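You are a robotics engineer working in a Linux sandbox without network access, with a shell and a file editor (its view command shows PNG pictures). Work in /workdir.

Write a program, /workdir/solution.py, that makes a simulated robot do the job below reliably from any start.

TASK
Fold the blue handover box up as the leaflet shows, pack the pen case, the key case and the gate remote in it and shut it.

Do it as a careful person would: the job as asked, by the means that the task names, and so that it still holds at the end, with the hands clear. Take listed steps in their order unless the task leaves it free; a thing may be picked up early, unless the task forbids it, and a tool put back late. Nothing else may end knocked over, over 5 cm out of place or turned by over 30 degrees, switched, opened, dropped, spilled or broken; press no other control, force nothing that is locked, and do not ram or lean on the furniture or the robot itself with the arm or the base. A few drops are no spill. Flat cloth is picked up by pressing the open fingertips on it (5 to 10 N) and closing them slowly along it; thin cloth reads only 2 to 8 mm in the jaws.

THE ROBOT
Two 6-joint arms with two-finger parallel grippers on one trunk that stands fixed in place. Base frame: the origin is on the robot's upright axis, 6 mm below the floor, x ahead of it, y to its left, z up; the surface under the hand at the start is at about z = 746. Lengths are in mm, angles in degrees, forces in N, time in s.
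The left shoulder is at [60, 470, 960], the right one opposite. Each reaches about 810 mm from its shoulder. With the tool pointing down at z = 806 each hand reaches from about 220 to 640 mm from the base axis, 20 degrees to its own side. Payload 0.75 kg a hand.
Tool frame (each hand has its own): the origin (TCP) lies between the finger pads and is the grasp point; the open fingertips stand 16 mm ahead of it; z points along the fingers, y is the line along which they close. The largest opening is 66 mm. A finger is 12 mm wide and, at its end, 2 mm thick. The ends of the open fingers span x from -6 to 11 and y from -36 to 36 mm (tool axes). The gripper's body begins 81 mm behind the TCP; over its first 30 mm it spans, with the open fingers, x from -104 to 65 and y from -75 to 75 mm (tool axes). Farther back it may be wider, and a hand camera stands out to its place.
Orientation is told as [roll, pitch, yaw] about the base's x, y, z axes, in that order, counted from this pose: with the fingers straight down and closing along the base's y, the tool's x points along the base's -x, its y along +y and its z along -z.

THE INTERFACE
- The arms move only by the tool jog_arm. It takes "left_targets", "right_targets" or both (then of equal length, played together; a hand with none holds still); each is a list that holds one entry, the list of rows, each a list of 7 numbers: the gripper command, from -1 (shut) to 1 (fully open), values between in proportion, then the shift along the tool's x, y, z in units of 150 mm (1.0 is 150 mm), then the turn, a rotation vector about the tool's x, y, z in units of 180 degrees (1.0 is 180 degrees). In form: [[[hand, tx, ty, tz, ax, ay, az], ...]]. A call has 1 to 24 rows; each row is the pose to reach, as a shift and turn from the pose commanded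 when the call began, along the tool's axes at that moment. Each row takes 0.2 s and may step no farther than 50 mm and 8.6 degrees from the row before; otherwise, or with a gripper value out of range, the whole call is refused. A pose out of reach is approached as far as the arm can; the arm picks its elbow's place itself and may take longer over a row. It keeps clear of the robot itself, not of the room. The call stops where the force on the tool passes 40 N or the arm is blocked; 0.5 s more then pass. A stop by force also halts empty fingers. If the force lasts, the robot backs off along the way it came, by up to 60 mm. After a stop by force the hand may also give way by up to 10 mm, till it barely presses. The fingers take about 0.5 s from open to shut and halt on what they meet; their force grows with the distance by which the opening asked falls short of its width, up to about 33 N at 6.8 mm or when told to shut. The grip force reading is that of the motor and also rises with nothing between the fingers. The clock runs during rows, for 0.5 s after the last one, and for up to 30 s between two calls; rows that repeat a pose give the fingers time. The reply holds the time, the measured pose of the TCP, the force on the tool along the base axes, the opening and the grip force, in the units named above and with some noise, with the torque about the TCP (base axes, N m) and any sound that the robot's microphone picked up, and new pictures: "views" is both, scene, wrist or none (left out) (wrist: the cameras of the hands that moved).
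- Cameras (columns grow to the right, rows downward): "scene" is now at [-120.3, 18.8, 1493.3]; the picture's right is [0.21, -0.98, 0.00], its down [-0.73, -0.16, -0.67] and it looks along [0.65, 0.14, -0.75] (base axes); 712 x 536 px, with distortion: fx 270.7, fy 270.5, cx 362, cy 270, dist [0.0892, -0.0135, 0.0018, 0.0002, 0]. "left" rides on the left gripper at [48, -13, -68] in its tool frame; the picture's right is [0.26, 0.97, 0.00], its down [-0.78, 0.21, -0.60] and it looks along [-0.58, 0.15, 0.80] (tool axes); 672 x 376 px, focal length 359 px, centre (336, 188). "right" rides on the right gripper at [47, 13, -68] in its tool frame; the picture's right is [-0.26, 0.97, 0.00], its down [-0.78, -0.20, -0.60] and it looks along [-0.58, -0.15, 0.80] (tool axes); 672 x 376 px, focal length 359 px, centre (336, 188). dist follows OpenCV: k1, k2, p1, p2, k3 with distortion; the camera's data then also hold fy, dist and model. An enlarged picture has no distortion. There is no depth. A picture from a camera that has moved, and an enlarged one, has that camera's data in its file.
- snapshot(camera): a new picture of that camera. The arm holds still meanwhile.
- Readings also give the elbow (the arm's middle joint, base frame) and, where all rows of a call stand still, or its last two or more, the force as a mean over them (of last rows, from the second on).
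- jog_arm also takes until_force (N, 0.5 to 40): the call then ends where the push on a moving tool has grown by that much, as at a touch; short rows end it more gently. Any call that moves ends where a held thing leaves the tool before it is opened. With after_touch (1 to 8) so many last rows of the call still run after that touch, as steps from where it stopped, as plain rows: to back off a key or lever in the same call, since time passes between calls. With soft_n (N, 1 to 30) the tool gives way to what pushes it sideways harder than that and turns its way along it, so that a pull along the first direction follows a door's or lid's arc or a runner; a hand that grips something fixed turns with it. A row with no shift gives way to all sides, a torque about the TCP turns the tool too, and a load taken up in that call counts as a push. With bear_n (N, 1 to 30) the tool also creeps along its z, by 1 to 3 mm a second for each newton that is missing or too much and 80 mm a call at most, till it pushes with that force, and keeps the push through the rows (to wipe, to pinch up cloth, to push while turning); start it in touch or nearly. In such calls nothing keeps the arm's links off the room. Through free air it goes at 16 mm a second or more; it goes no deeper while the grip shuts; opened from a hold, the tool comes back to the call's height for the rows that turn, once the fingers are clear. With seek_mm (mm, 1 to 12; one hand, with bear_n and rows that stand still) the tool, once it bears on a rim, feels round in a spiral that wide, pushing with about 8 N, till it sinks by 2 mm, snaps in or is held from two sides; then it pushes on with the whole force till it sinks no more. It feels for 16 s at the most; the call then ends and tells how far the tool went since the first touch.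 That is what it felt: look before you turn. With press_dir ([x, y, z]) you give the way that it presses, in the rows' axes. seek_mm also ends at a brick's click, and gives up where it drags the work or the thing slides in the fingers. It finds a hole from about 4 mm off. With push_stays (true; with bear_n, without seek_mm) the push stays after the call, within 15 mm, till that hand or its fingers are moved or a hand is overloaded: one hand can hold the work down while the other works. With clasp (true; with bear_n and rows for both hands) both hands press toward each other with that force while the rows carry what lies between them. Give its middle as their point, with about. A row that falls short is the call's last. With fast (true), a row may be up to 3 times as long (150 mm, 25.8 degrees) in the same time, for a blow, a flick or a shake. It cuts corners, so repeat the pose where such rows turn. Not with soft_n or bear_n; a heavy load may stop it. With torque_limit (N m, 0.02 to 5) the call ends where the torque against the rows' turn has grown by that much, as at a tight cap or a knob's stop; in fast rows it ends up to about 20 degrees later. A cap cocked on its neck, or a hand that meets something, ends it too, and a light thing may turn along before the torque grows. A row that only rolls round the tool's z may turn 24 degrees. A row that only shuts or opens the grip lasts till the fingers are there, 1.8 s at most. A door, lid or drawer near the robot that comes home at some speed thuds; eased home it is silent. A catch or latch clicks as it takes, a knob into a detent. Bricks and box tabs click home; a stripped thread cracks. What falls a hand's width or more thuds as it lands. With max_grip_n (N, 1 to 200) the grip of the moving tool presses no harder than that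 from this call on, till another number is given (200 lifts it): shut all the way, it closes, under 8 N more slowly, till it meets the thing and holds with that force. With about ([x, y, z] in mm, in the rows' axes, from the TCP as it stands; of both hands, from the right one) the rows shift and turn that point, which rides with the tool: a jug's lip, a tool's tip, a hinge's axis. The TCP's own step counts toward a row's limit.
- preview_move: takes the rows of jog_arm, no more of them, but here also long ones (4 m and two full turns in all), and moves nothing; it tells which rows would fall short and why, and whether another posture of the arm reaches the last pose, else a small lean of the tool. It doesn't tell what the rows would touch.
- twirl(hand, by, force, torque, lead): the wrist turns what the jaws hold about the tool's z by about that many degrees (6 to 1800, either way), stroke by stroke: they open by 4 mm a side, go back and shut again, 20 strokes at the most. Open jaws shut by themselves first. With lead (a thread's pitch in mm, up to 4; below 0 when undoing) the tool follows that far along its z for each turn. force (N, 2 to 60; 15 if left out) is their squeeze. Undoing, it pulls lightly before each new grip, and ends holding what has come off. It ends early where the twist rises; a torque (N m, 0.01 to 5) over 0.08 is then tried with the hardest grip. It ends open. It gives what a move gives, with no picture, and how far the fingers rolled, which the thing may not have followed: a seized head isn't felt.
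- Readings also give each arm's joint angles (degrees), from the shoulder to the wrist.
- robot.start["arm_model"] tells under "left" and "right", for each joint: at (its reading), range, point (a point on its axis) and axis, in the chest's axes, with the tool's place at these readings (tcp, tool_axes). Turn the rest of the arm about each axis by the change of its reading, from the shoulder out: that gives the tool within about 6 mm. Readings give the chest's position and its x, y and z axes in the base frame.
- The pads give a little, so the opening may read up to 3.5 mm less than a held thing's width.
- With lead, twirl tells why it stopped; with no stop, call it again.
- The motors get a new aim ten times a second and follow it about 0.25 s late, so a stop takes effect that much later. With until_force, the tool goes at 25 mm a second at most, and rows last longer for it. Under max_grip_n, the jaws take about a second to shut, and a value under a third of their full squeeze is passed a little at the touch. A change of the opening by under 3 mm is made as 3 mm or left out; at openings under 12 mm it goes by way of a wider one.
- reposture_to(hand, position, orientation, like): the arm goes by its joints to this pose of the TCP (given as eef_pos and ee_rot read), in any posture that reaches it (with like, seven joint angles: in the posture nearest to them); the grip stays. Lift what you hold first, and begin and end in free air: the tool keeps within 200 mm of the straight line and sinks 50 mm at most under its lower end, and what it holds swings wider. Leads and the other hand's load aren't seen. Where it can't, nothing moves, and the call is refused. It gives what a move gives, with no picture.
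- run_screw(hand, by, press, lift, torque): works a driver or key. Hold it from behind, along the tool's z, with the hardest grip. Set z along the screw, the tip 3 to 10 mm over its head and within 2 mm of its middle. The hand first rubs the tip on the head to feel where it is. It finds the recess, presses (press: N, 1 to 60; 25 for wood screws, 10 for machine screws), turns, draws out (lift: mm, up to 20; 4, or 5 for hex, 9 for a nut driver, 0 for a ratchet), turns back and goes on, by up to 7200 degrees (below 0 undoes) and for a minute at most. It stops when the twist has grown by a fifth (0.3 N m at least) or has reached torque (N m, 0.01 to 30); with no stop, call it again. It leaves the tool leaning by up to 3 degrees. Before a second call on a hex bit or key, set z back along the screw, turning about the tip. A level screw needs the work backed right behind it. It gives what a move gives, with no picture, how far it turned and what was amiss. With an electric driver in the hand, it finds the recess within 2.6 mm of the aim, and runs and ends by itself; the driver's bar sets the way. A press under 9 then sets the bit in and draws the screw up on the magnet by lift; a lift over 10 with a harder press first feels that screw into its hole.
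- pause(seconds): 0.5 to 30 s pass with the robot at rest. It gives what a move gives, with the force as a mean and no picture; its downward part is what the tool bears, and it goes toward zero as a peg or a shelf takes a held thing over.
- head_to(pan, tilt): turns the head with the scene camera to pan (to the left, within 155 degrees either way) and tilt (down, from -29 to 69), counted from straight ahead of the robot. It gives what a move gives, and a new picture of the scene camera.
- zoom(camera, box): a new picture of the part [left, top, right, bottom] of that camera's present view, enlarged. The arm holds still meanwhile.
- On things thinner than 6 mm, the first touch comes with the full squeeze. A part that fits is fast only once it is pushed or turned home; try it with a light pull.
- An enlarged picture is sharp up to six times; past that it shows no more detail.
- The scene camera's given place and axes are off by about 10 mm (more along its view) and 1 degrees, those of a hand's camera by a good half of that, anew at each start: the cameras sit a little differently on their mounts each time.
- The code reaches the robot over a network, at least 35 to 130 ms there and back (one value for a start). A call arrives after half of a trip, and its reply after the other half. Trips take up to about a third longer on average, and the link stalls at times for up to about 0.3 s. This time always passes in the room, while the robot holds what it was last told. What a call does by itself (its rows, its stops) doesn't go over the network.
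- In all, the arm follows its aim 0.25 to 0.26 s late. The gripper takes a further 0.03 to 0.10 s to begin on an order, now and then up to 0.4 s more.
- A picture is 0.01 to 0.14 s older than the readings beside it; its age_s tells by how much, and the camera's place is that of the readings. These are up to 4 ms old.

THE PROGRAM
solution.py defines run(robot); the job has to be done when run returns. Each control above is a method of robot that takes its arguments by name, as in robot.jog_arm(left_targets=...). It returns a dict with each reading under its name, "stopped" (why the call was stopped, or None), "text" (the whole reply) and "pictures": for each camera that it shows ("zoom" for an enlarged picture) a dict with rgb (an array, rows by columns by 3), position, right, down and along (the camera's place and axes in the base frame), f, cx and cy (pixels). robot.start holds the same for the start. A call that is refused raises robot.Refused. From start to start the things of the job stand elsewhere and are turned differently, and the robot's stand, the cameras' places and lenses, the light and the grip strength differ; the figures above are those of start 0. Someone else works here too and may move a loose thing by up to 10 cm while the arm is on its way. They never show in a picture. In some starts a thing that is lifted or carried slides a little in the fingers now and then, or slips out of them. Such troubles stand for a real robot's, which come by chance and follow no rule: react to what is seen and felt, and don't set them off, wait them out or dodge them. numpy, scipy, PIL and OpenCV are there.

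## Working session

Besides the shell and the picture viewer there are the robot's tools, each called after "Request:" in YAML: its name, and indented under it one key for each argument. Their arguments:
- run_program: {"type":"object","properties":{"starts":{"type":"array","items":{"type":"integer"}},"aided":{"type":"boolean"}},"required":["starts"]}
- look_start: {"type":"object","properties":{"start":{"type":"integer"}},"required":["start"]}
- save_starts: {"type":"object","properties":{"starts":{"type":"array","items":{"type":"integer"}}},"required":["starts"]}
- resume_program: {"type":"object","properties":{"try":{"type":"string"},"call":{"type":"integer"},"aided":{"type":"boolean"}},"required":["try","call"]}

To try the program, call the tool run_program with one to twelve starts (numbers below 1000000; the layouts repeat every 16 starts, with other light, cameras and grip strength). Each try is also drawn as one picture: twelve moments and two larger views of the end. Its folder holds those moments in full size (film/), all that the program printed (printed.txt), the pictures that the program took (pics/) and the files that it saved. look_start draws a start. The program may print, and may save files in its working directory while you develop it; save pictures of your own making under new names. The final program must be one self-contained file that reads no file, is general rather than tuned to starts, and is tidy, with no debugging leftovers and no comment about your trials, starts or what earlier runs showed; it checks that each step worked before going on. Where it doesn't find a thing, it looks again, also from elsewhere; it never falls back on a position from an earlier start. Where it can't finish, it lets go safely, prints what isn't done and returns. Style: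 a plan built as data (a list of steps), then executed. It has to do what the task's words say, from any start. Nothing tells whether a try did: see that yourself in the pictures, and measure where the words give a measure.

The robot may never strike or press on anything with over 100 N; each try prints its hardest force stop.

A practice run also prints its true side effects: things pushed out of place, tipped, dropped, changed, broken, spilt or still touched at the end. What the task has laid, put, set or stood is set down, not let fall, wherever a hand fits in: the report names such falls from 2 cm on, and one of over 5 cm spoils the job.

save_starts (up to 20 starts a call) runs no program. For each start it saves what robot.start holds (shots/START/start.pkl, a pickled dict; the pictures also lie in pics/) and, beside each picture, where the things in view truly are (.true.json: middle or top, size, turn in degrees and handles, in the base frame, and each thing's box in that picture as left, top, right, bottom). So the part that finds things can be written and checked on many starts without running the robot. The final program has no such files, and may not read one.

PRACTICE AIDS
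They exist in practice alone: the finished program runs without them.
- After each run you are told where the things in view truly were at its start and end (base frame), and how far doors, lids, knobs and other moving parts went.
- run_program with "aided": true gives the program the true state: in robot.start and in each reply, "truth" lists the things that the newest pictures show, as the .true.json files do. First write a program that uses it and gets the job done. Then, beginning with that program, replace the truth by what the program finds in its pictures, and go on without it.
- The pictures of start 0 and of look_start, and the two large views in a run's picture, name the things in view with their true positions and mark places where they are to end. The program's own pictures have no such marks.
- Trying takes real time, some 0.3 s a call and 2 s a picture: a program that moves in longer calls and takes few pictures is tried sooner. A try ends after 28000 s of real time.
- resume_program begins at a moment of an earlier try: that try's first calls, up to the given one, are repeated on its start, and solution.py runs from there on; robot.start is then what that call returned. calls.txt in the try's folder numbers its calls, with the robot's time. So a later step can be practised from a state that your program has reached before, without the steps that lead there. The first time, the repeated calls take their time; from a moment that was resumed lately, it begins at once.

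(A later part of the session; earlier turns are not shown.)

```bash
cd /workdir && cat src/a_geom.py src/b_arm.py
```

```text
import itertools
import re

import cv2
import numpy as np
from scipy.ndimage import binary_fill_holes, grey_erosion
from scipy.optimize import least_squares
from scipy.spatial import ConvexHull
from scipy.spatial.transform import Rotation

# ---------------------------------------------------------------- poses

X, Y, Z = np.eye(3)
TOOL_DOWN = np.diag([-1.0, 1.0, -1.0])


def vec(*values):
    return np.array(values, float)


def norm(v):
    return float(np.linalg.norm(v))


def unit(v):
    v = np.asarray(v, float)
    return v / (np.linalg.norm(v, axis=-1, keepdims=True) + 1e-12)


def sin(degrees):
    return np.sin(np.radians(degrees))


def cos(degrees):
    return np.cos(np.radians(degrees))


def wrap(degrees, period=360.0):
    return (degrees + period / 2) % period - period / 2


def heading(v):
    return float(np.degrees(np.arctan2(v[1], v[0])))


def spin(rotvec):
    """Rotation matrix of a rotation vector in degrees."""
    return cv2.Rodrigues(np.radians(np.asarray(rotvec, float)))[0]


def rotvec_of(R):
    return Rotation.from_matrix(R[:3, :3]).as_rotvec(degrees=True)


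def pose(R=np.eye(3), p=(0, 0, 0)):
    T = np.eye(4)
    T[:3, :3], T[:3, 3] = R, p
    return T


def shift(p):
    return pose(p=p)


def inverse(T):
    return pose(T[:3, :3].T, -T[:3, :3].T @ T[:3, 3])


def apply(T, points):
    """Points moved by a pose, or by each of a stack of poses."""
    if T.ndim > 2:
        return points @ T[..., :3, :3].swapaxes(-1, -2) + T[..., None, :3, 3]
    return np.asarray(points, float) @ T[:3, :3].T + T[:3, 3]


def about(point, axis, degrees):
    """Turn about the line through point along axis."""
    R = spin(np.asarray(axis, float) * degrees)
    return pose(R, point - R @ point)


def small_pose(v):
    """Pose from a shift in mm and a rotation vector in degrees."""
    return pose(spin(v[3:]), v[:3])


def pose_vector(T):
    return np.concatenate([T[:3, 3], rotvec_of(T)])


def blend(A, B, share):
    return A @ small_pose(pose_vector(inverse(A) @ B) * share)


def tool_axes(along, closing):
    """Tool orientation with the fingers along one direction and the jaws closing along another."""
    z = unit(along)
    y = unit(closing - z * np.dot(closing, z))
    return np.stack([np.cross(y, z), y, z], axis=1)


def squared(axes):
    """The rotation matrix nearest to rounded axes."""
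    u, _, v = np.linalg.svd(axes)
    return u @ v


def sections(*slices):
    """Corners of a convex solid that is given as slices of (z, x range, y range)."""
    return np.array([(x, y, z) for z, xs, ys in slices for x in xs for y in ys], float)


def block(xs, ys, zs):
    return sections(*[(z, xs, ys) for z in zs])


def rounded(corners, radius):
    """Points on the solid grown by radius."""
    return (np.asarray(corners)[:, None] + radius * unit(block(*[(-1, 0, 1)] * 3))).reshape(-1, 3)


def planes_of(corners):
    return np.unique(ConvexHull(corners).equations.round(4), axis=0)


def outside(planes, points):
    """About how far each point lies outside the convex solid with these faces."""
    return np.tensordot(planes, np.insert(points, 3, 1, axis=-1), (1, -1)).max(0)


def level(T):
    return pose(spin(Z * heading(T[:3, 0])), T[:3, 3])


# ---------------------------------------------------------------- arms

class Trouble(Exception):
    """A step did not work."""


OPEN = 66.0
TIP = vec(4.7, 0.0, 16.0)
JOINT_LOW = vec(-170, -100, 24, -170, 12, -170)
JOINT_HIGH = vec(170, 67, 170, 170, 122, 170)
# A joint rests short of its command by these weights of [weight, way, way * |load|], in degrees.
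LAG_GUESS = np.array([[0, 0.15, 0], [-0.155, 0.25, 0.08], [-0.13, 0.15, 0.13],
                      [-0.3, 0.15, 0], [-0.3, 0.25, 0], [0, 0.2, 0]])
LAG_DOUBT = np.array([[0.01, 0.03, 0.01], [0.04, 0.1, 0.03], [0.05, 0.1, 0.04],
                      [0.2, 0.04, 0.05], [0.2, 0.04, 0.05], [0.01, 0.04, 0.01]])
# Degrees by which each joint gives under one newton metre.
GIVE = vec(0.95, 0.216, 0.22, 3.0, 0.7, 3.0)
# The robot stops at a force reading of 40 N, which includes the joints' friction.
FORCE_CEILING = 32.0


def fingertip(finger, opening):
    """End of one finger's pad (finger is +1 or -1, or 0 for the middle) in the tool frame."""
    return TIP + Y * finger * opening / 2


def tool_at(point, R, finger=0, opening=0.0):
    """Tool pose with orientation R that puts a fingertip at point."""
    return pose(R, point - R @ fingertip(finger, opening))


# A finger, with y counted from its pad; then the rail, the body and the cameras of a hand.
FINGER = sections((16, (-0.25, 9.73), (0.03, 1.72)), (-16, (-11.58, 16.12), (3.07, 15.6)),
                  (-46, (-23, 23), (6, 23)), (-72, (-23, 23), (8.5, 26)))
BODY = [sections((-72, (-22, 22), (-75, 75)), (-100, (-22, 22), (-75, 75))),
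        sections((-90, (-40, 40), (-40, 40)), (-230, (-40, 40), (-40, 40))),
        sections((-100, (-106, -30), (-23, 23)), (-145, (-106, -30), (-23, 23))),
        sections((-64, (40, 69), (-26, 0)), (-92, (40, 69), (-26, 0)))]
FINGER_PLANES, BODY_PLANES = planes_of(FINGER), [planes_of(part) for part in BODY]


class Goal:
    """A tool pose and opening, and the force that one of the fingertips is to exert there."""

    def __init__(self, T, opening, force=(0, 0, 0), finger=0):
        self.T, self.opening = T, opening
        self.wrench = np.concatenate([force, np.cross(T[:3, :3] @ fingertip(finger, opening), force)])


class Arm:
    """One arm: its kinematics, the errors of its readings, and the lag of its soft joints."""

    def __init__(self, robot, side):
        self.robot, self.side, self.partner = robot, side, None
        model = robot.start["arm_model"][side]
        points = np.array(model["point"]) + robot.start["chest position"]
        self.shoulder = points[1]
        upper = points[3] - points[1]
        self.upper = norm(upper)
        self.crook = heading(vec(upper[2], upper @ unit(np.cross(model["axis"][1], Z)))) - model["at"][1]
        self.fore = norm(points[5] - points[3])
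        self.hand = norm(np.subtract(model["tcp"], model["point"][5]))
        self.offsets, self.base = np.zeros(6), np.zeros(3)
        self.reply = robot.start
        self.command = pose(squared(np.transpose(model["tool_axes"])), np.add(model["tcp"], robot.start["chest position"]))
        self.mount = inverse(self.command) @ camera_pose(robot.start["pictures"][side])
        self.signs = np.sign((self.links(self.angles(self.command))[1] * np.delete(model["axis"], 2, axis=0)).sum(1))
        self.aim = self.joints()
        self.way, self.lead, self.trim, self.wrench = np.zeros((4, 6))
        self.grip, self.astray, self.clicks = OPEN, True, 0
        self.lag = LAG_GUESS.copy()
        self.lag_cov = np.array([np.diag(d ** 2) for d in LAG_DOUBT])

    def links(self, q):
        """Points and axes of the joints, and the tool pose, as the motors reckon them."""
        turn = spin(Z * q[0])
        elbow = self.shoulder + turn @ spin(Y * (q[1] + self.crook)) @ Z * self.upper
        fore = turn @ spin(Y * (q[1] + q[2])) @ spin(Z * q[3])
        wrist = elbow + fore[:, 2] * self.fore
        R = fore @ spin(Y * q[4]) @ spin(Z * q[5])
        points = np.array([self.shoulder, self.shoulder, elbow, wrist, wrist, wrist])
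        axes = np.array([Z, turn[:, 1], turn[:, 1], fore[:, 2], fore[:, 1], R[:, 2]])
        return points, axes, pose(R, wrist + R[:, 2] * self.hand)

    def angles(self, T):
        """Inverse of links, for a pose or a stack of poses."""
        reach = T[..., :3, 3] - T[..., :3, 2] * self.hand - self.shoulder
        waist, out, up = np.arctan2(reach[..., 1], reach[..., 0]), np.hypot(reach[..., 0], reach[..., 1]), reach[..., 2]
        bend = np.arccos(np.clip((out ** 2 + up ** 2 - self.upper ** 2 - self.fore ** 2) / (2 * self.upper * self.fore), -1, 1))
        lean = np.arctan2(out, up) - np.arctan2(self.fore * np.sin(bend), self.upper + self.fore * np.cos(bend))
        xy = (T[..., 0, :3] + 1j * T[..., 1, :3]) * np.exp(-1j * waist)[..., None]
        zx = (T[..., 2, :3] + 1j * xy.real) * np.exp(-1j * (lean + bend))[..., None]
        x, y, z = zx.imag, xy.imag, zx.real
        wrist = np.arctan2(y[..., 2], x[..., 2]), np.arccos(np.clip(z[..., 2], -1, 1)), np.arctan2(z[..., 1], -z[..., 0])
        return np.degrees(np.stack([waist, lean, bend, *wrist], axis=-1)) + self.crook * vec(0, -1, 1, 0, 0, 0)

    def load(self, q):
        """Rough torque of the arm's own weight on each joint, in N m."""
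        points, axes, T = self.links(q)
        weights = [(1, 7.8, 0.3 * points[1] + 0.7 * points[2]), (2, 7.2, 0.38 * points[2] + 0.62 * points[3]),
                   (5, 7.2, apply(T, (-8, 0, -108)))]
        torque = np.zeros(6)
        for last, newtons, centre in weights:
            torque[:last + 1] += (np.cross(centre - points, -Z * newtons) * axes).sum(1)[:last + 1] / 1000
        return torque

    def joints(self):
        """The joint readings, made finer by the reading of the tool's place."""
        q = self.signs * np.delete(self.reply[self.side + "_joint angles"], 2)
        points, axes, T = self.links(q)
        J = np.radians(np.cross(axes, T[:3, 3] - points))
        return q + J @ np.linalg.solve(J.T @ J + 6 * np.eye(3), self.reply[self.side + "_eef_pos"] - T[:3, 3])

    def reposture(self, T):
        """Go to a pose by the joints; afterwards the commanded pose is known exactly."""
        turn = Rotation.from_matrix(T[:3, :3] @ TOOL_DOWN).as_euler("xyz", degrees=True)
        like = np.insert(self.signs * self.angles(T), 2, 0)
        self.hear(self.robot.reposture_to(hand=self.side, position=T[:3, 3].tolist(), orientation=turn.tolist(), like=like.tolist()))
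        self.command, self.aim = T, self.joints()
        self.way, self.trim, self.wrench = np.zeros((3, 6))
        self.lead, self.astray = self.angles(T) - self.aim, False

    def true_pose(self, q):
        return shift(self.base) @ self.links(q + self.offsets)[2]

    def solve(self, T):
        return self.angles(shift(-self.base) @ T) - self.offsets

    def margin(self, T):
        """Degrees by which the joints stay inside their range at this pose, or at each of a stack of poses."""
        q = self.solve(T)
        return np.minimum(q - JOINT_LOW, JOINT_HIGH - q).min(-1)

    def clearance(self, points, T, opening=None):
        """How far the hand stays from these points at this pose; without an opening, the fingers do not count."""
        local = apply(inverse(T), points) * (1, np.sign(self.shoulder[1]), 1)
        gaps = [outside(planes, local) for planes in BODY_PLANES]
        if opening is not None:
            gaps.append(outside(FINGER_PLANES, np.column_stack([local[:, 0], np.abs(local[:, 1]) - opening / 2, local[:, 2]])))
        return np.min(gaps, initial=99.0)

    def hand_parts(self, T, opening):
        """Corners of the convex parts of the hand at this pose, the two fingers first."""
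        fingers = [(FINGER + Y * opening / 2) * (1, finger, 1) for finger in (1, -1)]
        return [apply(T, part * (1, np.sign(self.shoulder[1]), 1)) for part in fingers + BODY]

    def solids(self):
        """Corners of the convex parts of the hand and the arm as they stand."""
        joints = self.links(self.joints() + self.offsets)[0] + self.base
        return self.hand_parts(self.tool, self.opening) + [rounded(joints[1:3], 42), rounded(joints[2:4], 42)]

    @property
    def tool(self):
        return self.true_pose(self.joints())

    @property
    def target(self):
        return self.true_pose(self.aim)

    @property
    def opening(self):
        return self.reply[self.side + "_opening"]

    @property
    def force(self):
        return np.array(self.reply[self.side + "_contact_force"])

    def tip(self, finger=0):
        return apply(self.tool, fingertip(finger, self.opening))

    def compliance(self, way):
        """Millimetres by which the tool gives in this direction under one newton."""
        points, axes, T = self.links(self.aim)
        return np.radians(GIVE) @ (np.cross(axes, T[:3, 3] - points) @ way) ** 2 / 1000

    def lag_terms(self, q, effort=0.0):
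        weight = self.load(q)
        return np.stack([weight, self.way, self.way * np.abs(weight - effort)], axis=1)

    def learn_lag(self):
        """Refine the lag model from where a move through free air came to rest."""
        q = self.joints()
        terms, lags = self.lag_terms(q), self.angles(self.command) - q
        for j in np.flatnonzero(np.abs(self.way) > 0.99):
            gain = self.lag_cov[j] @ terms[j] / (terms[j] @ self.lag_cov[j] @ terms[j] + 0.12 ** 2)
            self.lag[j] += gain * np.clip(lags[j] - self.lag[j] @ terms[j], -0.6, 0.6)
            self.lag_cov[j] -= np.outer(gain, terms[j] @ self.lag_cov[j])

    def steps_along(self, goals, pace, turn):
        """Joint angles, opening and wrench, row by row, along straight lines through goals."""
        steps, T, grip, wrench = [], self.target, self.grip, self.wrench
        for goal in goals:
            if self.margin(goal.T) < min(-5, self.margin(T) - 1):
                raise Trouble(f"the {self.side} arm cannot reach its next pose")
            move = pose_vector(inverse(T) @ goal.T)
            count = max(1, int(np.ceil(max(norm(move[:3]) / pace, norm(move[3:]) / turn))))
            for share in np.arange(1, count + 1) / count:
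                steps.append((self.solve(blend(T, goal.T, share)), grip + (goal.opening - grip) * share,
                              wrench + (goal.wrench - wrench) * share))
            T, grip, wrench = goal.T, goal.opening, goal.wrench
        return steps

    def advance(self, step):
        """Move the commanded pose on by a row, ahead of the joints by their lag and give. Returns the lead still owed."""
        q, self.grip, self.wrench = step
        self.way, self.aim = np.clip(self.way + (q - self.aim) / 0.08, -1, 1), q
        points, axes, T = self.links(q)
        levers = np.hstack([np.cross(axes, T[:3, 3] - points), axes]) / 1000
        effort = levers @ self.wrench
        lags = self.lag * self.lag_terms(q, effort)
        friction = lags[:, 1:].sum(1)
        felt = np.linalg.lstsq(levers, friction / GIVE, rcond=0.01)[0][:3]
        share = max([0.0] + [s for s in np.linspace(0, 1, 11) if norm(self.wrench[:3] + s * felt) < FORCE_CEILING])
        lead = lags[:, 0] + share * friction + GIVE * effort + self.trim
        self.lead = self.lead + (lead - self.lead) / max(1.0, np.abs(lead - self.lead).max() / 0.8)
        self.command = self.links(q + self.lead)[2]
        return np.abs(lead - self.lead).max()

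    def recover(self):
        """After a stop, reckon the commanded pose from the force on the tool."""
        self.aim, self.astray = self.joints(), True
        self.way, self.trim, self.wrench = np.zeros((3, 6))
        points, axes, T = self.links(self.aim)
        effort = -np.cross(axes, T[:3, 3] - points) @ self.force / 1000 - axes @ self.reply[self.side + "_torque"]
        self.lead = (self.lag[:, 0] * self.load(self.aim) + GIVE * effort) * (1, 1, 1, 0, 0, 0)
        self.command = self.links(self.aim + self.lead)[2]

    def resume(self):
        """Take up again the push that a stop of the other arm has cancelled."""
        step = self.aim, self.grip, self.wrench
        self.recover()
        if step[2].any():
            self.play([step] * 2)

    def hear(self, reply):
        self.reply = self.partner.reply = reply
        self.clicks += str(reply.get("heard")).count("click")

    def hold(self, seconds):
        self.hear(self.robot.pause(seconds=seconds))

    def play(self, steps, **options):
        """Run steps. A stop is trouble, unless something has merely left the jaws."""
        steps = list(steps)
        while steps:
            rows, sent, origin = [], [], inverse(self.command)
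            length = 24 if len(steps) > 32 or len(steps) < 23 else len(steps) - 9
            while steps and len(rows) < length:
                sent.append(steps[0])
                if self.advance(steps[0]) < 0.01 or len(steps) > 1:
                    steps.pop(0)
                move = pose_vector(origin @ self.command)
                rows.append([float(np.clip(2 * self.grip / OPEN - 1, -1, 1)), *(move[:3] / 150).tolist(), *(move[3:] / 180).tolist()])
            self.hear(self.robot.jog_arm(**{self.side + "_targets": [rows]}, **options))
            servo_log(self, options)  #DEV
            if self.reply["stopped"] or re.search("commanded pose|out of reach", self.reply["text"]):
                slip = re.search(r"row (\d+).*left the tool", self.reply["text"])
                self.recover()
                if not slip:
                    self.partner.recover()
                    raise Trouble(f"the {self.side} arm was stopped")
                self.partner.resume()
                steps = sent[min(int(slip[1]), len(sent)) - 1:] + steps

    def follow(self, goals, pace=8.0, turn=4.0, **options):
        self.play(self.steps_along(goals, pace, turn), **options)

    def move(self, T, opening=None, pace=8.0, turn=4.0, **options):
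        self.follow([Goal(T, self.grip if opening is None else opening)], pace, turn, **options)

    def jaws(self, opening, rows=2, **options):
        self.play([(self.aim, opening, self.wrench)] * rows, **options)

    def raised(self, T, height):
        """The pose lifted till the whole hand is at this height or more, and eased where the arm cannot reach that."""
        q = self.solve(T)
        T = shift(Z * max(0.0, height - np.vstack(self.hand_parts(T, OPEN))[:, 2].min())) @ T
        while self.solve(T)[2] < JOINT_LOW[2]:
            T = shift(-3 * unit((T[:3, 3] - T[:3, 2] * self.hand - self.shoulder) * (1, 1, 0))) @ T
        return self.true_pose(np.clip(q + wrap(self.solve(T) - q), JOINT_LOW - 2, JOINT_HIGH + 2))

    def route(self, goal, height, count):
        """Poses from above where the hand is to above goal, with the joints turning evenly."""
        ends = [self.solve(self.raised(T, height)) for T in (self.target, goal)]
        return [self.raised(self.true_pose(q), height) for q in np.linspace(*ends, count + 1)]

    def swing(self, goal, opening, height):
        """Go to goal through free air, with the whole hand at this height or more on the way."""
        if self.margin(goal) < -5:
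            raise Trouble(f"the {self.side} arm cannot reach its next pose")
        self.trim, self.wrench = np.zeros((2, 6))
        if self.astray or np.abs(self.aim - self.joints()).max() > 40:
            self.move(self.raised(self.target, height + 10), pace=15)
            self.reposture(self.links(self.aim)[2])
        fine = self.route(goal, height, 20)
        moves = [pose_vector(inverse(a) @ b) for a, b in zip(fine, fine[1:])]
        count = 1 + int(20 * max(max(norm(m[:3]) / 36, norm(m[3:]) / 6.5) for m in moves))
        steps = self.steps_along([Goal(fine[0], self.grip)], 25, 6)
        steps += [(self.solve(T), grip, self.wrench)
                  for T, grip in zip(self.route(goal, height, count), np.linspace(self.grip, opening, count + 1))][1:]
        count = 2 + int(norm(pose_vector(inverse(goal) @ fine[-1]) * (1, 1, 1, 5, 5, 5)) / 16)
        steps += [(self.solve(blend(fine[-1], goal, sin(90 * share))), opening, self.wrench) for share in np.arange(1, count + 1) / count]
        self.play(steps + steps[-1:])
        self.learn_lag()

    def ease(self, *shares):
        """Lessen the push without moving."""
        self.play([(self.aim, self.grip, self.wrench * share) for share in shares])

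    def unload(self):
        """Take the push off the fingertips where they are, so that nothing jerks when they leave."""
        if self.wrench[2] < -18:
            self.ease(0.8, 0.65)
        here = self.tool
        self.follow([Goal(here, self.grip, Z * self.wrench[2] * share) for share in (0.8, 0.8, 0.3, 0.3, 0, 0)])

    def withdraw(self, distance, opening=None):
        """Draw the hand back along its fingers."""
        self.move(self.raised(self.target @ shift(-Z * distance), 0), opening, pace=12)

    def settle(self, within=1.5, tries=4):
        """Lean on the command till the tool is within so many millimetres of its target."""
        for _ in range(tries):
            miss = pose_vector(inverse(self.target) @ self.tool)
            print('   settle', self.side, miss) if VERBOSE else 0  #DEV
            if norm(miss[:3]) < within and norm(miss[3:]) < within / 2:
                return
            short = self.aim - self.joints()
            against = short * self.way < -0.08
            self.way = np.where(against, np.sign(short) * 0.5, self.way)
            self.trim = self.trim + np.where(against, 0, np.clip(short, -2, 2))
            self.jaws(self.grip, rows=1)
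```

```bash
cd /workdir && cat src/c_box.py src/e_cell.py
```

```text
# ---------------------------------------------------------------- the box
# Box frame: origin in the middle of the floor panel, y toward the lid, z up.

CARD = 3.0
SIDE_X, WALL_Y, EAR_Y, WING_X = 94.0, 79.0, 75.5, 89.7
SIDE_H, WALL_H, TOP_W, INNER_H, LID_L, WING_H, FLAP_H = 50.8, 51.5, 6.7, 48.6, 147.9, 42.8, 42.8


def mirrored(half):
    return half + [(-x, y) for x, y in reversed(half)]


def blank_panels():
    """name: (parent, a point on the crease, the crease's axis, outline), all on the flat blank."""
    panels = {
        "floor": (None, None, None, mirrored([(94, -79), (94, 79)])),
        "front": ("floor", (0, -79), -X, mirrored([(95.7, -130.5), (95.7, -79)])),
        "top": ("front", (0, -130.5), -X, mirrored([(90.8, -137.2), (91, -130.5)])),
        "inner": ("top", (0, -137.2), -X, mirrored([(33.8, -185.8), (36.2, -188.8), (67.3, -188.8),
                                                    (69.4, -185.8), (88.2, -185.8), (90.8, -137.2)])),
        "back": ("floor", (0, 79), X, mirrored([(94.3, 79), (94.3, 130.5)])),
        "lid": ("back", (0, 130.5), X, mirrored([(90, 130.5), (90, 278.4)])),
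        "flap": ("lid", (0, 278.4), X, mirrored([(84.9, 278.4), (73.2, 321.2)])),
    }
    for s in (-1, 1):
        def outline(*points):
            return [(s * x, y) for x, y in points][::s]

        panels["side", s] = ("floor", (s * SIDE_X, 0), -s * Y, outline((94, -75.7), (144.8, -75.7), (144.8, 75.7), (94, 75.7)))
        panels["front ear", s] = (("side", s), (0, -EAR_Y), -X,
                                  outline((97, -75.5), (97, -135.5), (133, -135.5), (142.9, -115.3), (142.9, -75.5)))
        panels["back ear", s] = (("side", s), (0, EAR_Y), X,
                                 outline((142.9, 75.5), (142.9, 114.2), (133, 134), (97, 134), (97, 75.5)))
        panels["wing", s] = ("lid", (s * WING_X, 0), -s * Y,
                             outline((90, 136.6), (98, 138.4), (106.2, 143.8), (114.5, 152.6), (122.9, 165.1),
                                     (132.5, 183.3), (132.5, 254.9), (90, 271.6)))
    return panels


PANELS = blank_panels()
NAMES = list(PANELS)
OUTLINES = [np.array(p[3], np.float32) for p in PANELS.values()]
SLOTS = [np.array([(s * 33.5, -74.9), (s * 33.5, -70.3), (s * 70, -70.3), (s * 70, -74.9)][::s], np.float32) for s in (-1, 1)]


def panel_map():
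    """Which panel lies at each half millimetre of the flat blank (-1 for none)."""
    chart = np.full((1200, 800), -1, np.int32)
    for index, outline in list(enumerate(OUTLINES)) + [(-1, slot) for slot in SLOTS]:
        cv2.fillPoly(chart, [np.round((outline + 200) * 2).astype(np.int32)], index)
    return chart


PANEL_MAP = panel_map()


def panel_at(points):
    cells = np.clip(np.round((points[..., :2] + 200) * 2), 0, (799, 1199)).astype(int)
    return PANEL_MAP[cells[..., 1], cells[..., 0]]


def edge_samples():
    """Samples along the outlines: panel, whether the card is cut there, place, and outward direction."""
    samples = []
    for index, outline in list(enumerate(OUTLINES)) + [(0, slot) for slot in SLOTS]:
        for a, b in zip(outline, np.roll(outline, -1, axis=0)):
            count = int(norm(b - a) / 3)
            out = unit(vec(b[1] - a[1], a[0] - b[0]))
            for share in (np.arange(count) + 0.5) / max(count, 1):
                point = a + (b - a) * share
                samples.append((index, panel_at(point + out) < 0, *point, 0, *out, 0))
    samples = np.array(samples)
    return samples[:, 0].astype(int), samples[:, 1] > 0, samples[:, 2:5], samples[:, 5:]


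EDGE_PANEL, EDGE_CUT, EDGE_POINT, EDGE_OUT = edge_samples()


def face_points(outline):
    """Points all over a panel, its rim included."""
    rim = [np.linspace(a, b, 2 + int(norm(b - a) / 3)) for a, b in zip(outline, np.roll(outline, -1, axis=0))]
    grid = np.mgrid[-150:150:4, -190:324:4].reshape(2, -1).T.astype(float)
    inside = grid[[cv2.pointPolygonTest(outline, tuple(point), False) > 0 for point in grid]]
    return np.pad(np.vstack(rim + [inside]), ((0, 0), (0, 1)))


FACE_POINTS = [face_points(outline) for outline in OUTLINES]


def carried_by(name):
    """Indices of the panels that move with this panel's crease."""
    return [NAMES.index(name)] + [i for child in NAMES if PANELS[child][0] == name for i in carried_by(child)]


class Box:
    """Pose of the box and the angles of its creases."""

    def __init__(self, T, folds=None):
        self.T = T
        self.folds = dict(folds or dict.fromkeys(NAMES[1:], 0.0))

    def folded(self, changes):
        return Box(self.T, {**self.folds, **changes})

    def at(self, x, y, z):
        return apply(self.T, (x, y, z))

    def frames(self):
        """For each panel, the pose that takes flat blank coordinates to the room."""
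        frames = {"floor": self.T}
        for name in NAMES[1:]:
            parent, point, axis, _ = PANELS[name]
            frames[name] = frames[parent] @ about(vec(*point, 0), axis, self.folds[name])
        return frames

    def crease(self, name, along=0.0):
        """Frame at a crease, in the box's frame: on the parent panel's inner face, x toward that panel, y along the crease."""
        parent, point, axis, _ = PANELS[name]
        flat = pose(np.stack([np.cross(axis, Z), axis, Z], axis=1), vec(*point, CARD / 2) + np.abs(axis) * along)
        return inverse(self.T) @ self.frames()[parent] @ flat

    def solids(self):
        """Corners of each panel in the box's frame."""
        frames = Box(np.eye(4), self.folds).frames().values()
        return [apply(T, np.pad(outline, ((0, 0), (0, 1)))) for T, outline in zip(frames, OUTLINES)]

    def rim(self):
        """Points along the cut edges, in the box's frame."""
        frames = np.array(list(Box(np.eye(4), self.folds).frames().values()))[EDGE_PANEL]
        return apply(frames, EDGE_POINT[:, None])[EDGE_CUT, 0]

    def points(self, without=()):
        """Points all over the card, but for the panels with these indices."""
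        return np.vstack([apply(T, FACE_POINTS[index]) for index, T in enumerate(self.frames().values()) if index not in without])

    def raised_points(self, without=()):
        """Points all over the card that stands up from the table."""
        points = self.points(without)
        return points[points[:, 2] > self.T[2, 3] + 2.5]

    def cast(self, eye, rays):
        """First panel that each ray from eye meets (-1 for none), and how many ray lengths away."""
        panel, depth = np.full(len(rays), -1), np.full(len(rays), np.inf)
        for index, T in enumerate(self.frames().values()):
            origin, way = apply(inverse(T), eye), rays @ T[:3, :3]
            along = (np.sign(origin[2]) * CARD / 2 - origin[2]) / (way[:, 2] + 1e-9)
            hit = (along > 0) & (along < depth) & (panel_at(origin + way * along[:, None]) == index)
            panel[hit], depth[hit] = index, along[hit]
        return panel, depth


# ---------------------------------------------------------------- the work place

TABLE_GUESS = 742.0
MAT = block((-210, 210), (-210, 210), (0,))
TABLE_ROUND_MAT = block((-232, 400), (-480, 480), (-50, 50))
TRAY_FLOOR = 5.0
TRAY_RIM = [block(xs, ys, (TRAY_FLOOR, 10)) for s in (-1, 1) for xs, ys in (((84 * s, 90 * s), (-105, 105)), ((-90, 90), (99 * s, 105 * s)))]
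# What the hands and the box keep clear of. The robot's own plate is given from between its shoulders.
LOADED_TRAY = sections((-50, (-90, 90), (-105, 105)), (10, (-90, 90), (-105, 105)), (25, (-80, 80), (-80, 80)))
LEAFLET_STAND = sections((-50, (-25, 300), (-320, 320)), (275, (95, 300), (-320, 320)))
ROBOT_PLATE = block((-80, 122), (-600, 600), (-185, -110))
SHOULDER = block((-75, 75), (-75, 75), (-110, 60))


class Cell:
    """The robot, and what it knows of the things on the table."""

    def __init__(self, robot):
        self.robot = robot
        self.arms = self.left, self.right = Arm(robot, "left"), Arm(robot, "right")
        self.left.partner, self.right.partner = self.right, self.left
        self.head = robot.start["pictures"]["scene"]
        self.head_pose = camera_pose(self.head)
        self.table = TABLE_GUESS
        self.box = Box(shift((425, 100, TABLE_GUESS)))
        self.table_top = self.tray = self.hold = None
        self.obstacles, self.white = {}, {}

    def plate(self):
        return ROBOT_PLATE + np.mean([arm.shoulder + arm.base for arm in self.arms], axis=0)

    def head_view(self, picture):
        view = View(picture, self.head_pose)
        view.hide(self.left.solids() + self.right.solids() + [self.plate()])
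        return view

    def overview(self):
        return self.head_view(self.robot.snapshot(camera="scene")["pictures"]["scene"])

    def close_up(self, points):
        """Enlarged picture from the head that holds all these points."""
        pixels = View(self.head, self.head_pose).project(points)
        size = self.head["rgb"].shape[1::-1]
        corners = np.clip([pixels.min(0) - 7, pixels.max(0) + 8], 0, size)
        return self.head_view(self.robot.zoom(camera="scene", box=[int(v) for v in corners.ravel()])["pictures"]["zoom"])

    def hand_view(self, arm):
        return View(self.robot.snapshot(camera=arm.side)["pictures"][arm.side], arm.tool @ arm.mount)

    def table_colour(self, views):
        """Colour of the bare table in these pictures of one camera."""
        around = np.vstack([view.from_above(view.rgb, self.box.T[:3, 3] - (150, 500, 0), (200, 70), 5) for view in views]).reshape(-1, 3)
        return np.median(around[(np.ptp(around, axis=1) < 0.33 * around.max(1)) & (around.max(1) > 80)], axis=0)

    def free_arms(self):
        return [arm for arm in self.arms if not self.hold or arm is not self.hold.arm]

    def room(self, points):
        """How far these points, or each set in a stack of them, stay from the things round the box."""
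        return np.min([np.full(points.shape[:-2], 99.0)] + [outside(planes, points).min(-1) for planes in self.obstacles.values()], axis=0)

    def go(self, arm, goal, opening, least=30):
        """Swing an arm to goal, as low as the box and the things round it allow, but this far above the table."""
        card = self.box.raised_points()[::3]

        def gap(height):
            return min(min(arm.clearance(card, T, OPEN) - 12, self.room(np.vstack(arm.hand_parts(T, OPEN))))
                       for T in arm.route(goal, height, 16))

        arm.swing(goal, opening, max(self.table + np.arange(least, 300, 25), key=lambda height: min(8, gap(height)) - height / 50))

    def park(self, *arms):
        """Take arms up and to their own sides, out of the head's view."""
        for arm in arms:
            rest = pose(TOOL_DOWN, arm.shoulder + vec(250, np.sign(arm.shoulder[1]) * 60, 110))
            if norm((rest - arm.target)[:3, 3]) > 60:
                self.go(arm, rest, OPEN, 70)

    def sight_blank(self):
        """Pose of the flat blank as the head sees it."""
        T = find_box(self.overview(), self.box, 600)
        if T is None:
            raise Trouble("the flat blank is not in view")
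        view = self.close_up(apply(T, EDGE_POINT))
        view.T = inverse(T) @ self.head_pose
        if fit_camera(view) is None:
            raise Trouble("the blank's outline does not fit")
        return self.head_pose @ inverse(view.T)

    def box_view(self, loose):
        spread = self.box.folded({name: angles[0] for name, angles in loose.items()})
        return self.close_up(apply(self.box.T, np.vstack(self.box.solids() + spread.solids())))

    def glance(self, loose, least=0):
        """Fit the model of the box to a new picture. Returns whether that worked, with so much seen of each loose panel."""
        view = self.box_view(loose)
        box = track(view, self.box, loose)
        seen = Edges(view, box).agree(110) and all(Edges(view, box, carried_by(name)).agree(least, 0.3) for name in loose)
        looked(self, view, box, loose, seen)  #DEV
        if seen:
            self.box = box
        return seen

    def look(self, loose=None):
        """Bring the model of the box up to date: as things are, then with the hands away, then searching all round."""
        loose = loose or {}
        if self.glance(loose, 12):
            return
        self.park(*self.free_arms())
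        if self.glance(loose):
            return
        found = find_box(self.overview(), self.box, 300)
        if found is not None:
            self.box.T = found
        if not self.glance(loose):
            raise Trouble("the box does not look as it should")

    def angle(self, name, low, high):
        """Look, and tell the angle of a crease that may be anywhere in this range."""
        self.look({name: (low, high)})
        return self.box.folds[name]

    def check_box(self):
        """Make sure that the box still lies where it did."""
        view = self.box_view({})
        box = track(view, self.box, {})
        edges, moved = Edges(view, box), norm(pose_vector(inverse(self.box.T) @ box.T))
        looked(self, view, box, None, edges.agree(0) and moved < 3)  #DEV
        if len(edges.points) > 110 and (moved > 3 or not edges.agree(0)):
            raise Trouble("the box was moved")


def find_the_blank(cell):
    """Find the flat blank, and take the table's height and the head's tilt from it."""
    cell.park(*cell.arms)
    for pan, tilt in ((8, 48), (30, 48), (-15, 48)):
        cell.head = cell.robot.head_to(pan=pan, tilt=tilt)["pictures"]["scene"]
        cell.head_pose = camera_pose(cell.head)
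        try:
            T = cell.sight_blank()
        except Trouble:
            continue
        cell.box = Box(level(T))
        cell.head_pose = cell.box.T @ inverse(T) @ cell.head_pose
        cell.table = T[2, 3] - CARD / 2
        return
    raise Trouble("the flat blank was not found")


def map_the_table(cell):
    """Find the mat under the box, the foot of the leaflet's stand behind it, and the tray."""
    cell.park(*cell.free_arms())
    centre = cell.box.at(0, 0, -CARD / 2)
    view = cell.close_up(block((210, 800), (-480, 620), (cell.table,)))
    cell.white["scene"] = cell.table_colour([view])
    hue, saturation, brightness = view.colours(cell.white["scene"])
    brown = (hue > 21) & (hue < 50) & (saturation > 0.25)
    pale = ~brown & (view.card < 0.3) & (brightness > 0.65)
    mat_score, mat = outline_fit(view, 1.0 * brown - pale, [MAT], centre, 220, 5.0, range(-50, 40, 2), 20)
    tray_score, tray = outline_fit(view, 2.0 * brown - 1, TRAY_RIM, mat[:3, 3], 560, 3.0, range(0, 180, 3), 6)
    print('map', round(mat_score, 2), mat[:2, 3], round(heading(mat[:, 0])), round(tray_score, 2), tray[:2, 3], round(heading(tray[:, 0])))  #DEV
    if mat_score < 0.1 or tray_score < 0.3:
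        raise Trouble("the mat or the tray was not found")
    grid = np.insert(np.mgrid[60:232:4, -192:193:4].T, 2, 0, axis=2)
    covered = np.maximum(view.sample(pale.astype(np.float32), view.project(apply(mat, grid)), 0), grid[..., 0] > 210)
    beyond = grid[cv2.morphologyEx(covered, cv2.MORPH_OPEN, np.ones((3, 3))) > 0.5]
    foot, turn = max(((beyond @ spin(Z * turn)[:, 0]).min(), turn) for turn in range(-15, 16))
    print('stand', foot, turn)  #DEV
    cell.tray, cell.table_top = tray, planes_of(apply(mat, TABLE_ROUND_MAT))
    cell.obstacles = {"tray": planes_of(apply(tray, LOADED_TRAY)), "plate": planes_of(cell.plate()),
                      "stand": planes_of(apply(mat @ pose(spin(Z * turn)) @ shift(X * foot), LEAFLET_STAND))}
    cell.obstacles.update({arm.side: planes_of(SHOULDER + arm.shoulder) for arm in cell.arms})


def survey_poses(cell, arm, centre):
    """Varied tool poses from which the hand camera looks at a point."""
    out = unit((centre - arm.shoulder) * (1, 1, 0))
    across = np.cross(Z, out)
    poses = []
    for lean, cant, yaw, distance in ((0, 0, 0, 380), (20, 20, 60, 330), (50, -15, 130, 340), (20, -20, 90, 300),
                                      (-10, 15, 10, 290), (15, -15, -60, 380), (35, 15, -110, 300)):
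        for extra in range(0, 60, 5):
            R = spin(-across * (lean + extra * 0.4)) @ spin(out * cant) @ spin(Z * (heading(out) + yaw)) @ TOOL_DOWN
            sight = R @ unit(arm.mount[:3, 2] - 0.15 * arm.mount[:3, 1])
            T = pose(R, centre - out * extra * 2 - sight * (distance + 3 * extra) - R @ arm.mount[:3, 3])
            T[2, 3] = max(T[2, 3], cell.table + 130, 990 if T[0, 3] < 280 else 0)
            if arm.margin(T) > 8 and cell.room(np.vstack(arm.hand_parts(T, OPEN))) > 40:
                poses.append(T)
                break
    return poses


def calibrate(cell, side):
    """Find the arm's joint offsets and camera mount from pictures of the flat blank."""
    arm = getattr(cell, side)
    shots = []
    cell.look()
    for T in survey_poses(cell, arm, cell.box.at(0, 40, 0)):
        cell.go(arm, T, OPEN, 90)
        shots.append((arm.joints(), cell.hand_view(arm)))
    cell.park(arm)
    cell.check_box()
    cell.white[side] = cell.table_colour([view for _, view in shots])
    arm.mount = mount = fit_mount([view for _, view in shots], arm.mount)
    for _ in range(2):
        fits = []
        for q, view in shots:
            view.T = inverse(cell.box.T) @ arm.true_pose(q) @ arm.mount
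            weight = fit_camera(view)
            if weight is not None:
                fits.append((q, cell.box.T @ view.T, weight))

        def misfit(x):
            arm.offsets, arm.base, arm.mount = x[:6], x[6:9], about(TIP, x[9:], 1) @ mount
            return np.concatenate([x / np.repeat((2.5, 15, 0.2), (6, 3, 3))] + [
                weight @ pose_vector(inverse(T) @ arm.true_pose(q) @ arm.mount) for q, T, weight in fits])

        misses = misfit(least_squares(misfit, np.zeros(12), loss="soft_l1").x)[12:]
    print('calib', side, len(shots), len(fits), arm.offsets, arm.base, np.abs(misses).reshape(-1, 6).max(1))  #DEV
    if len(fits) < 4 or np.median(np.abs(misses)) > 2:
        raise Trouble(f"the {side} hand's pictures of the blank do not agree")
```

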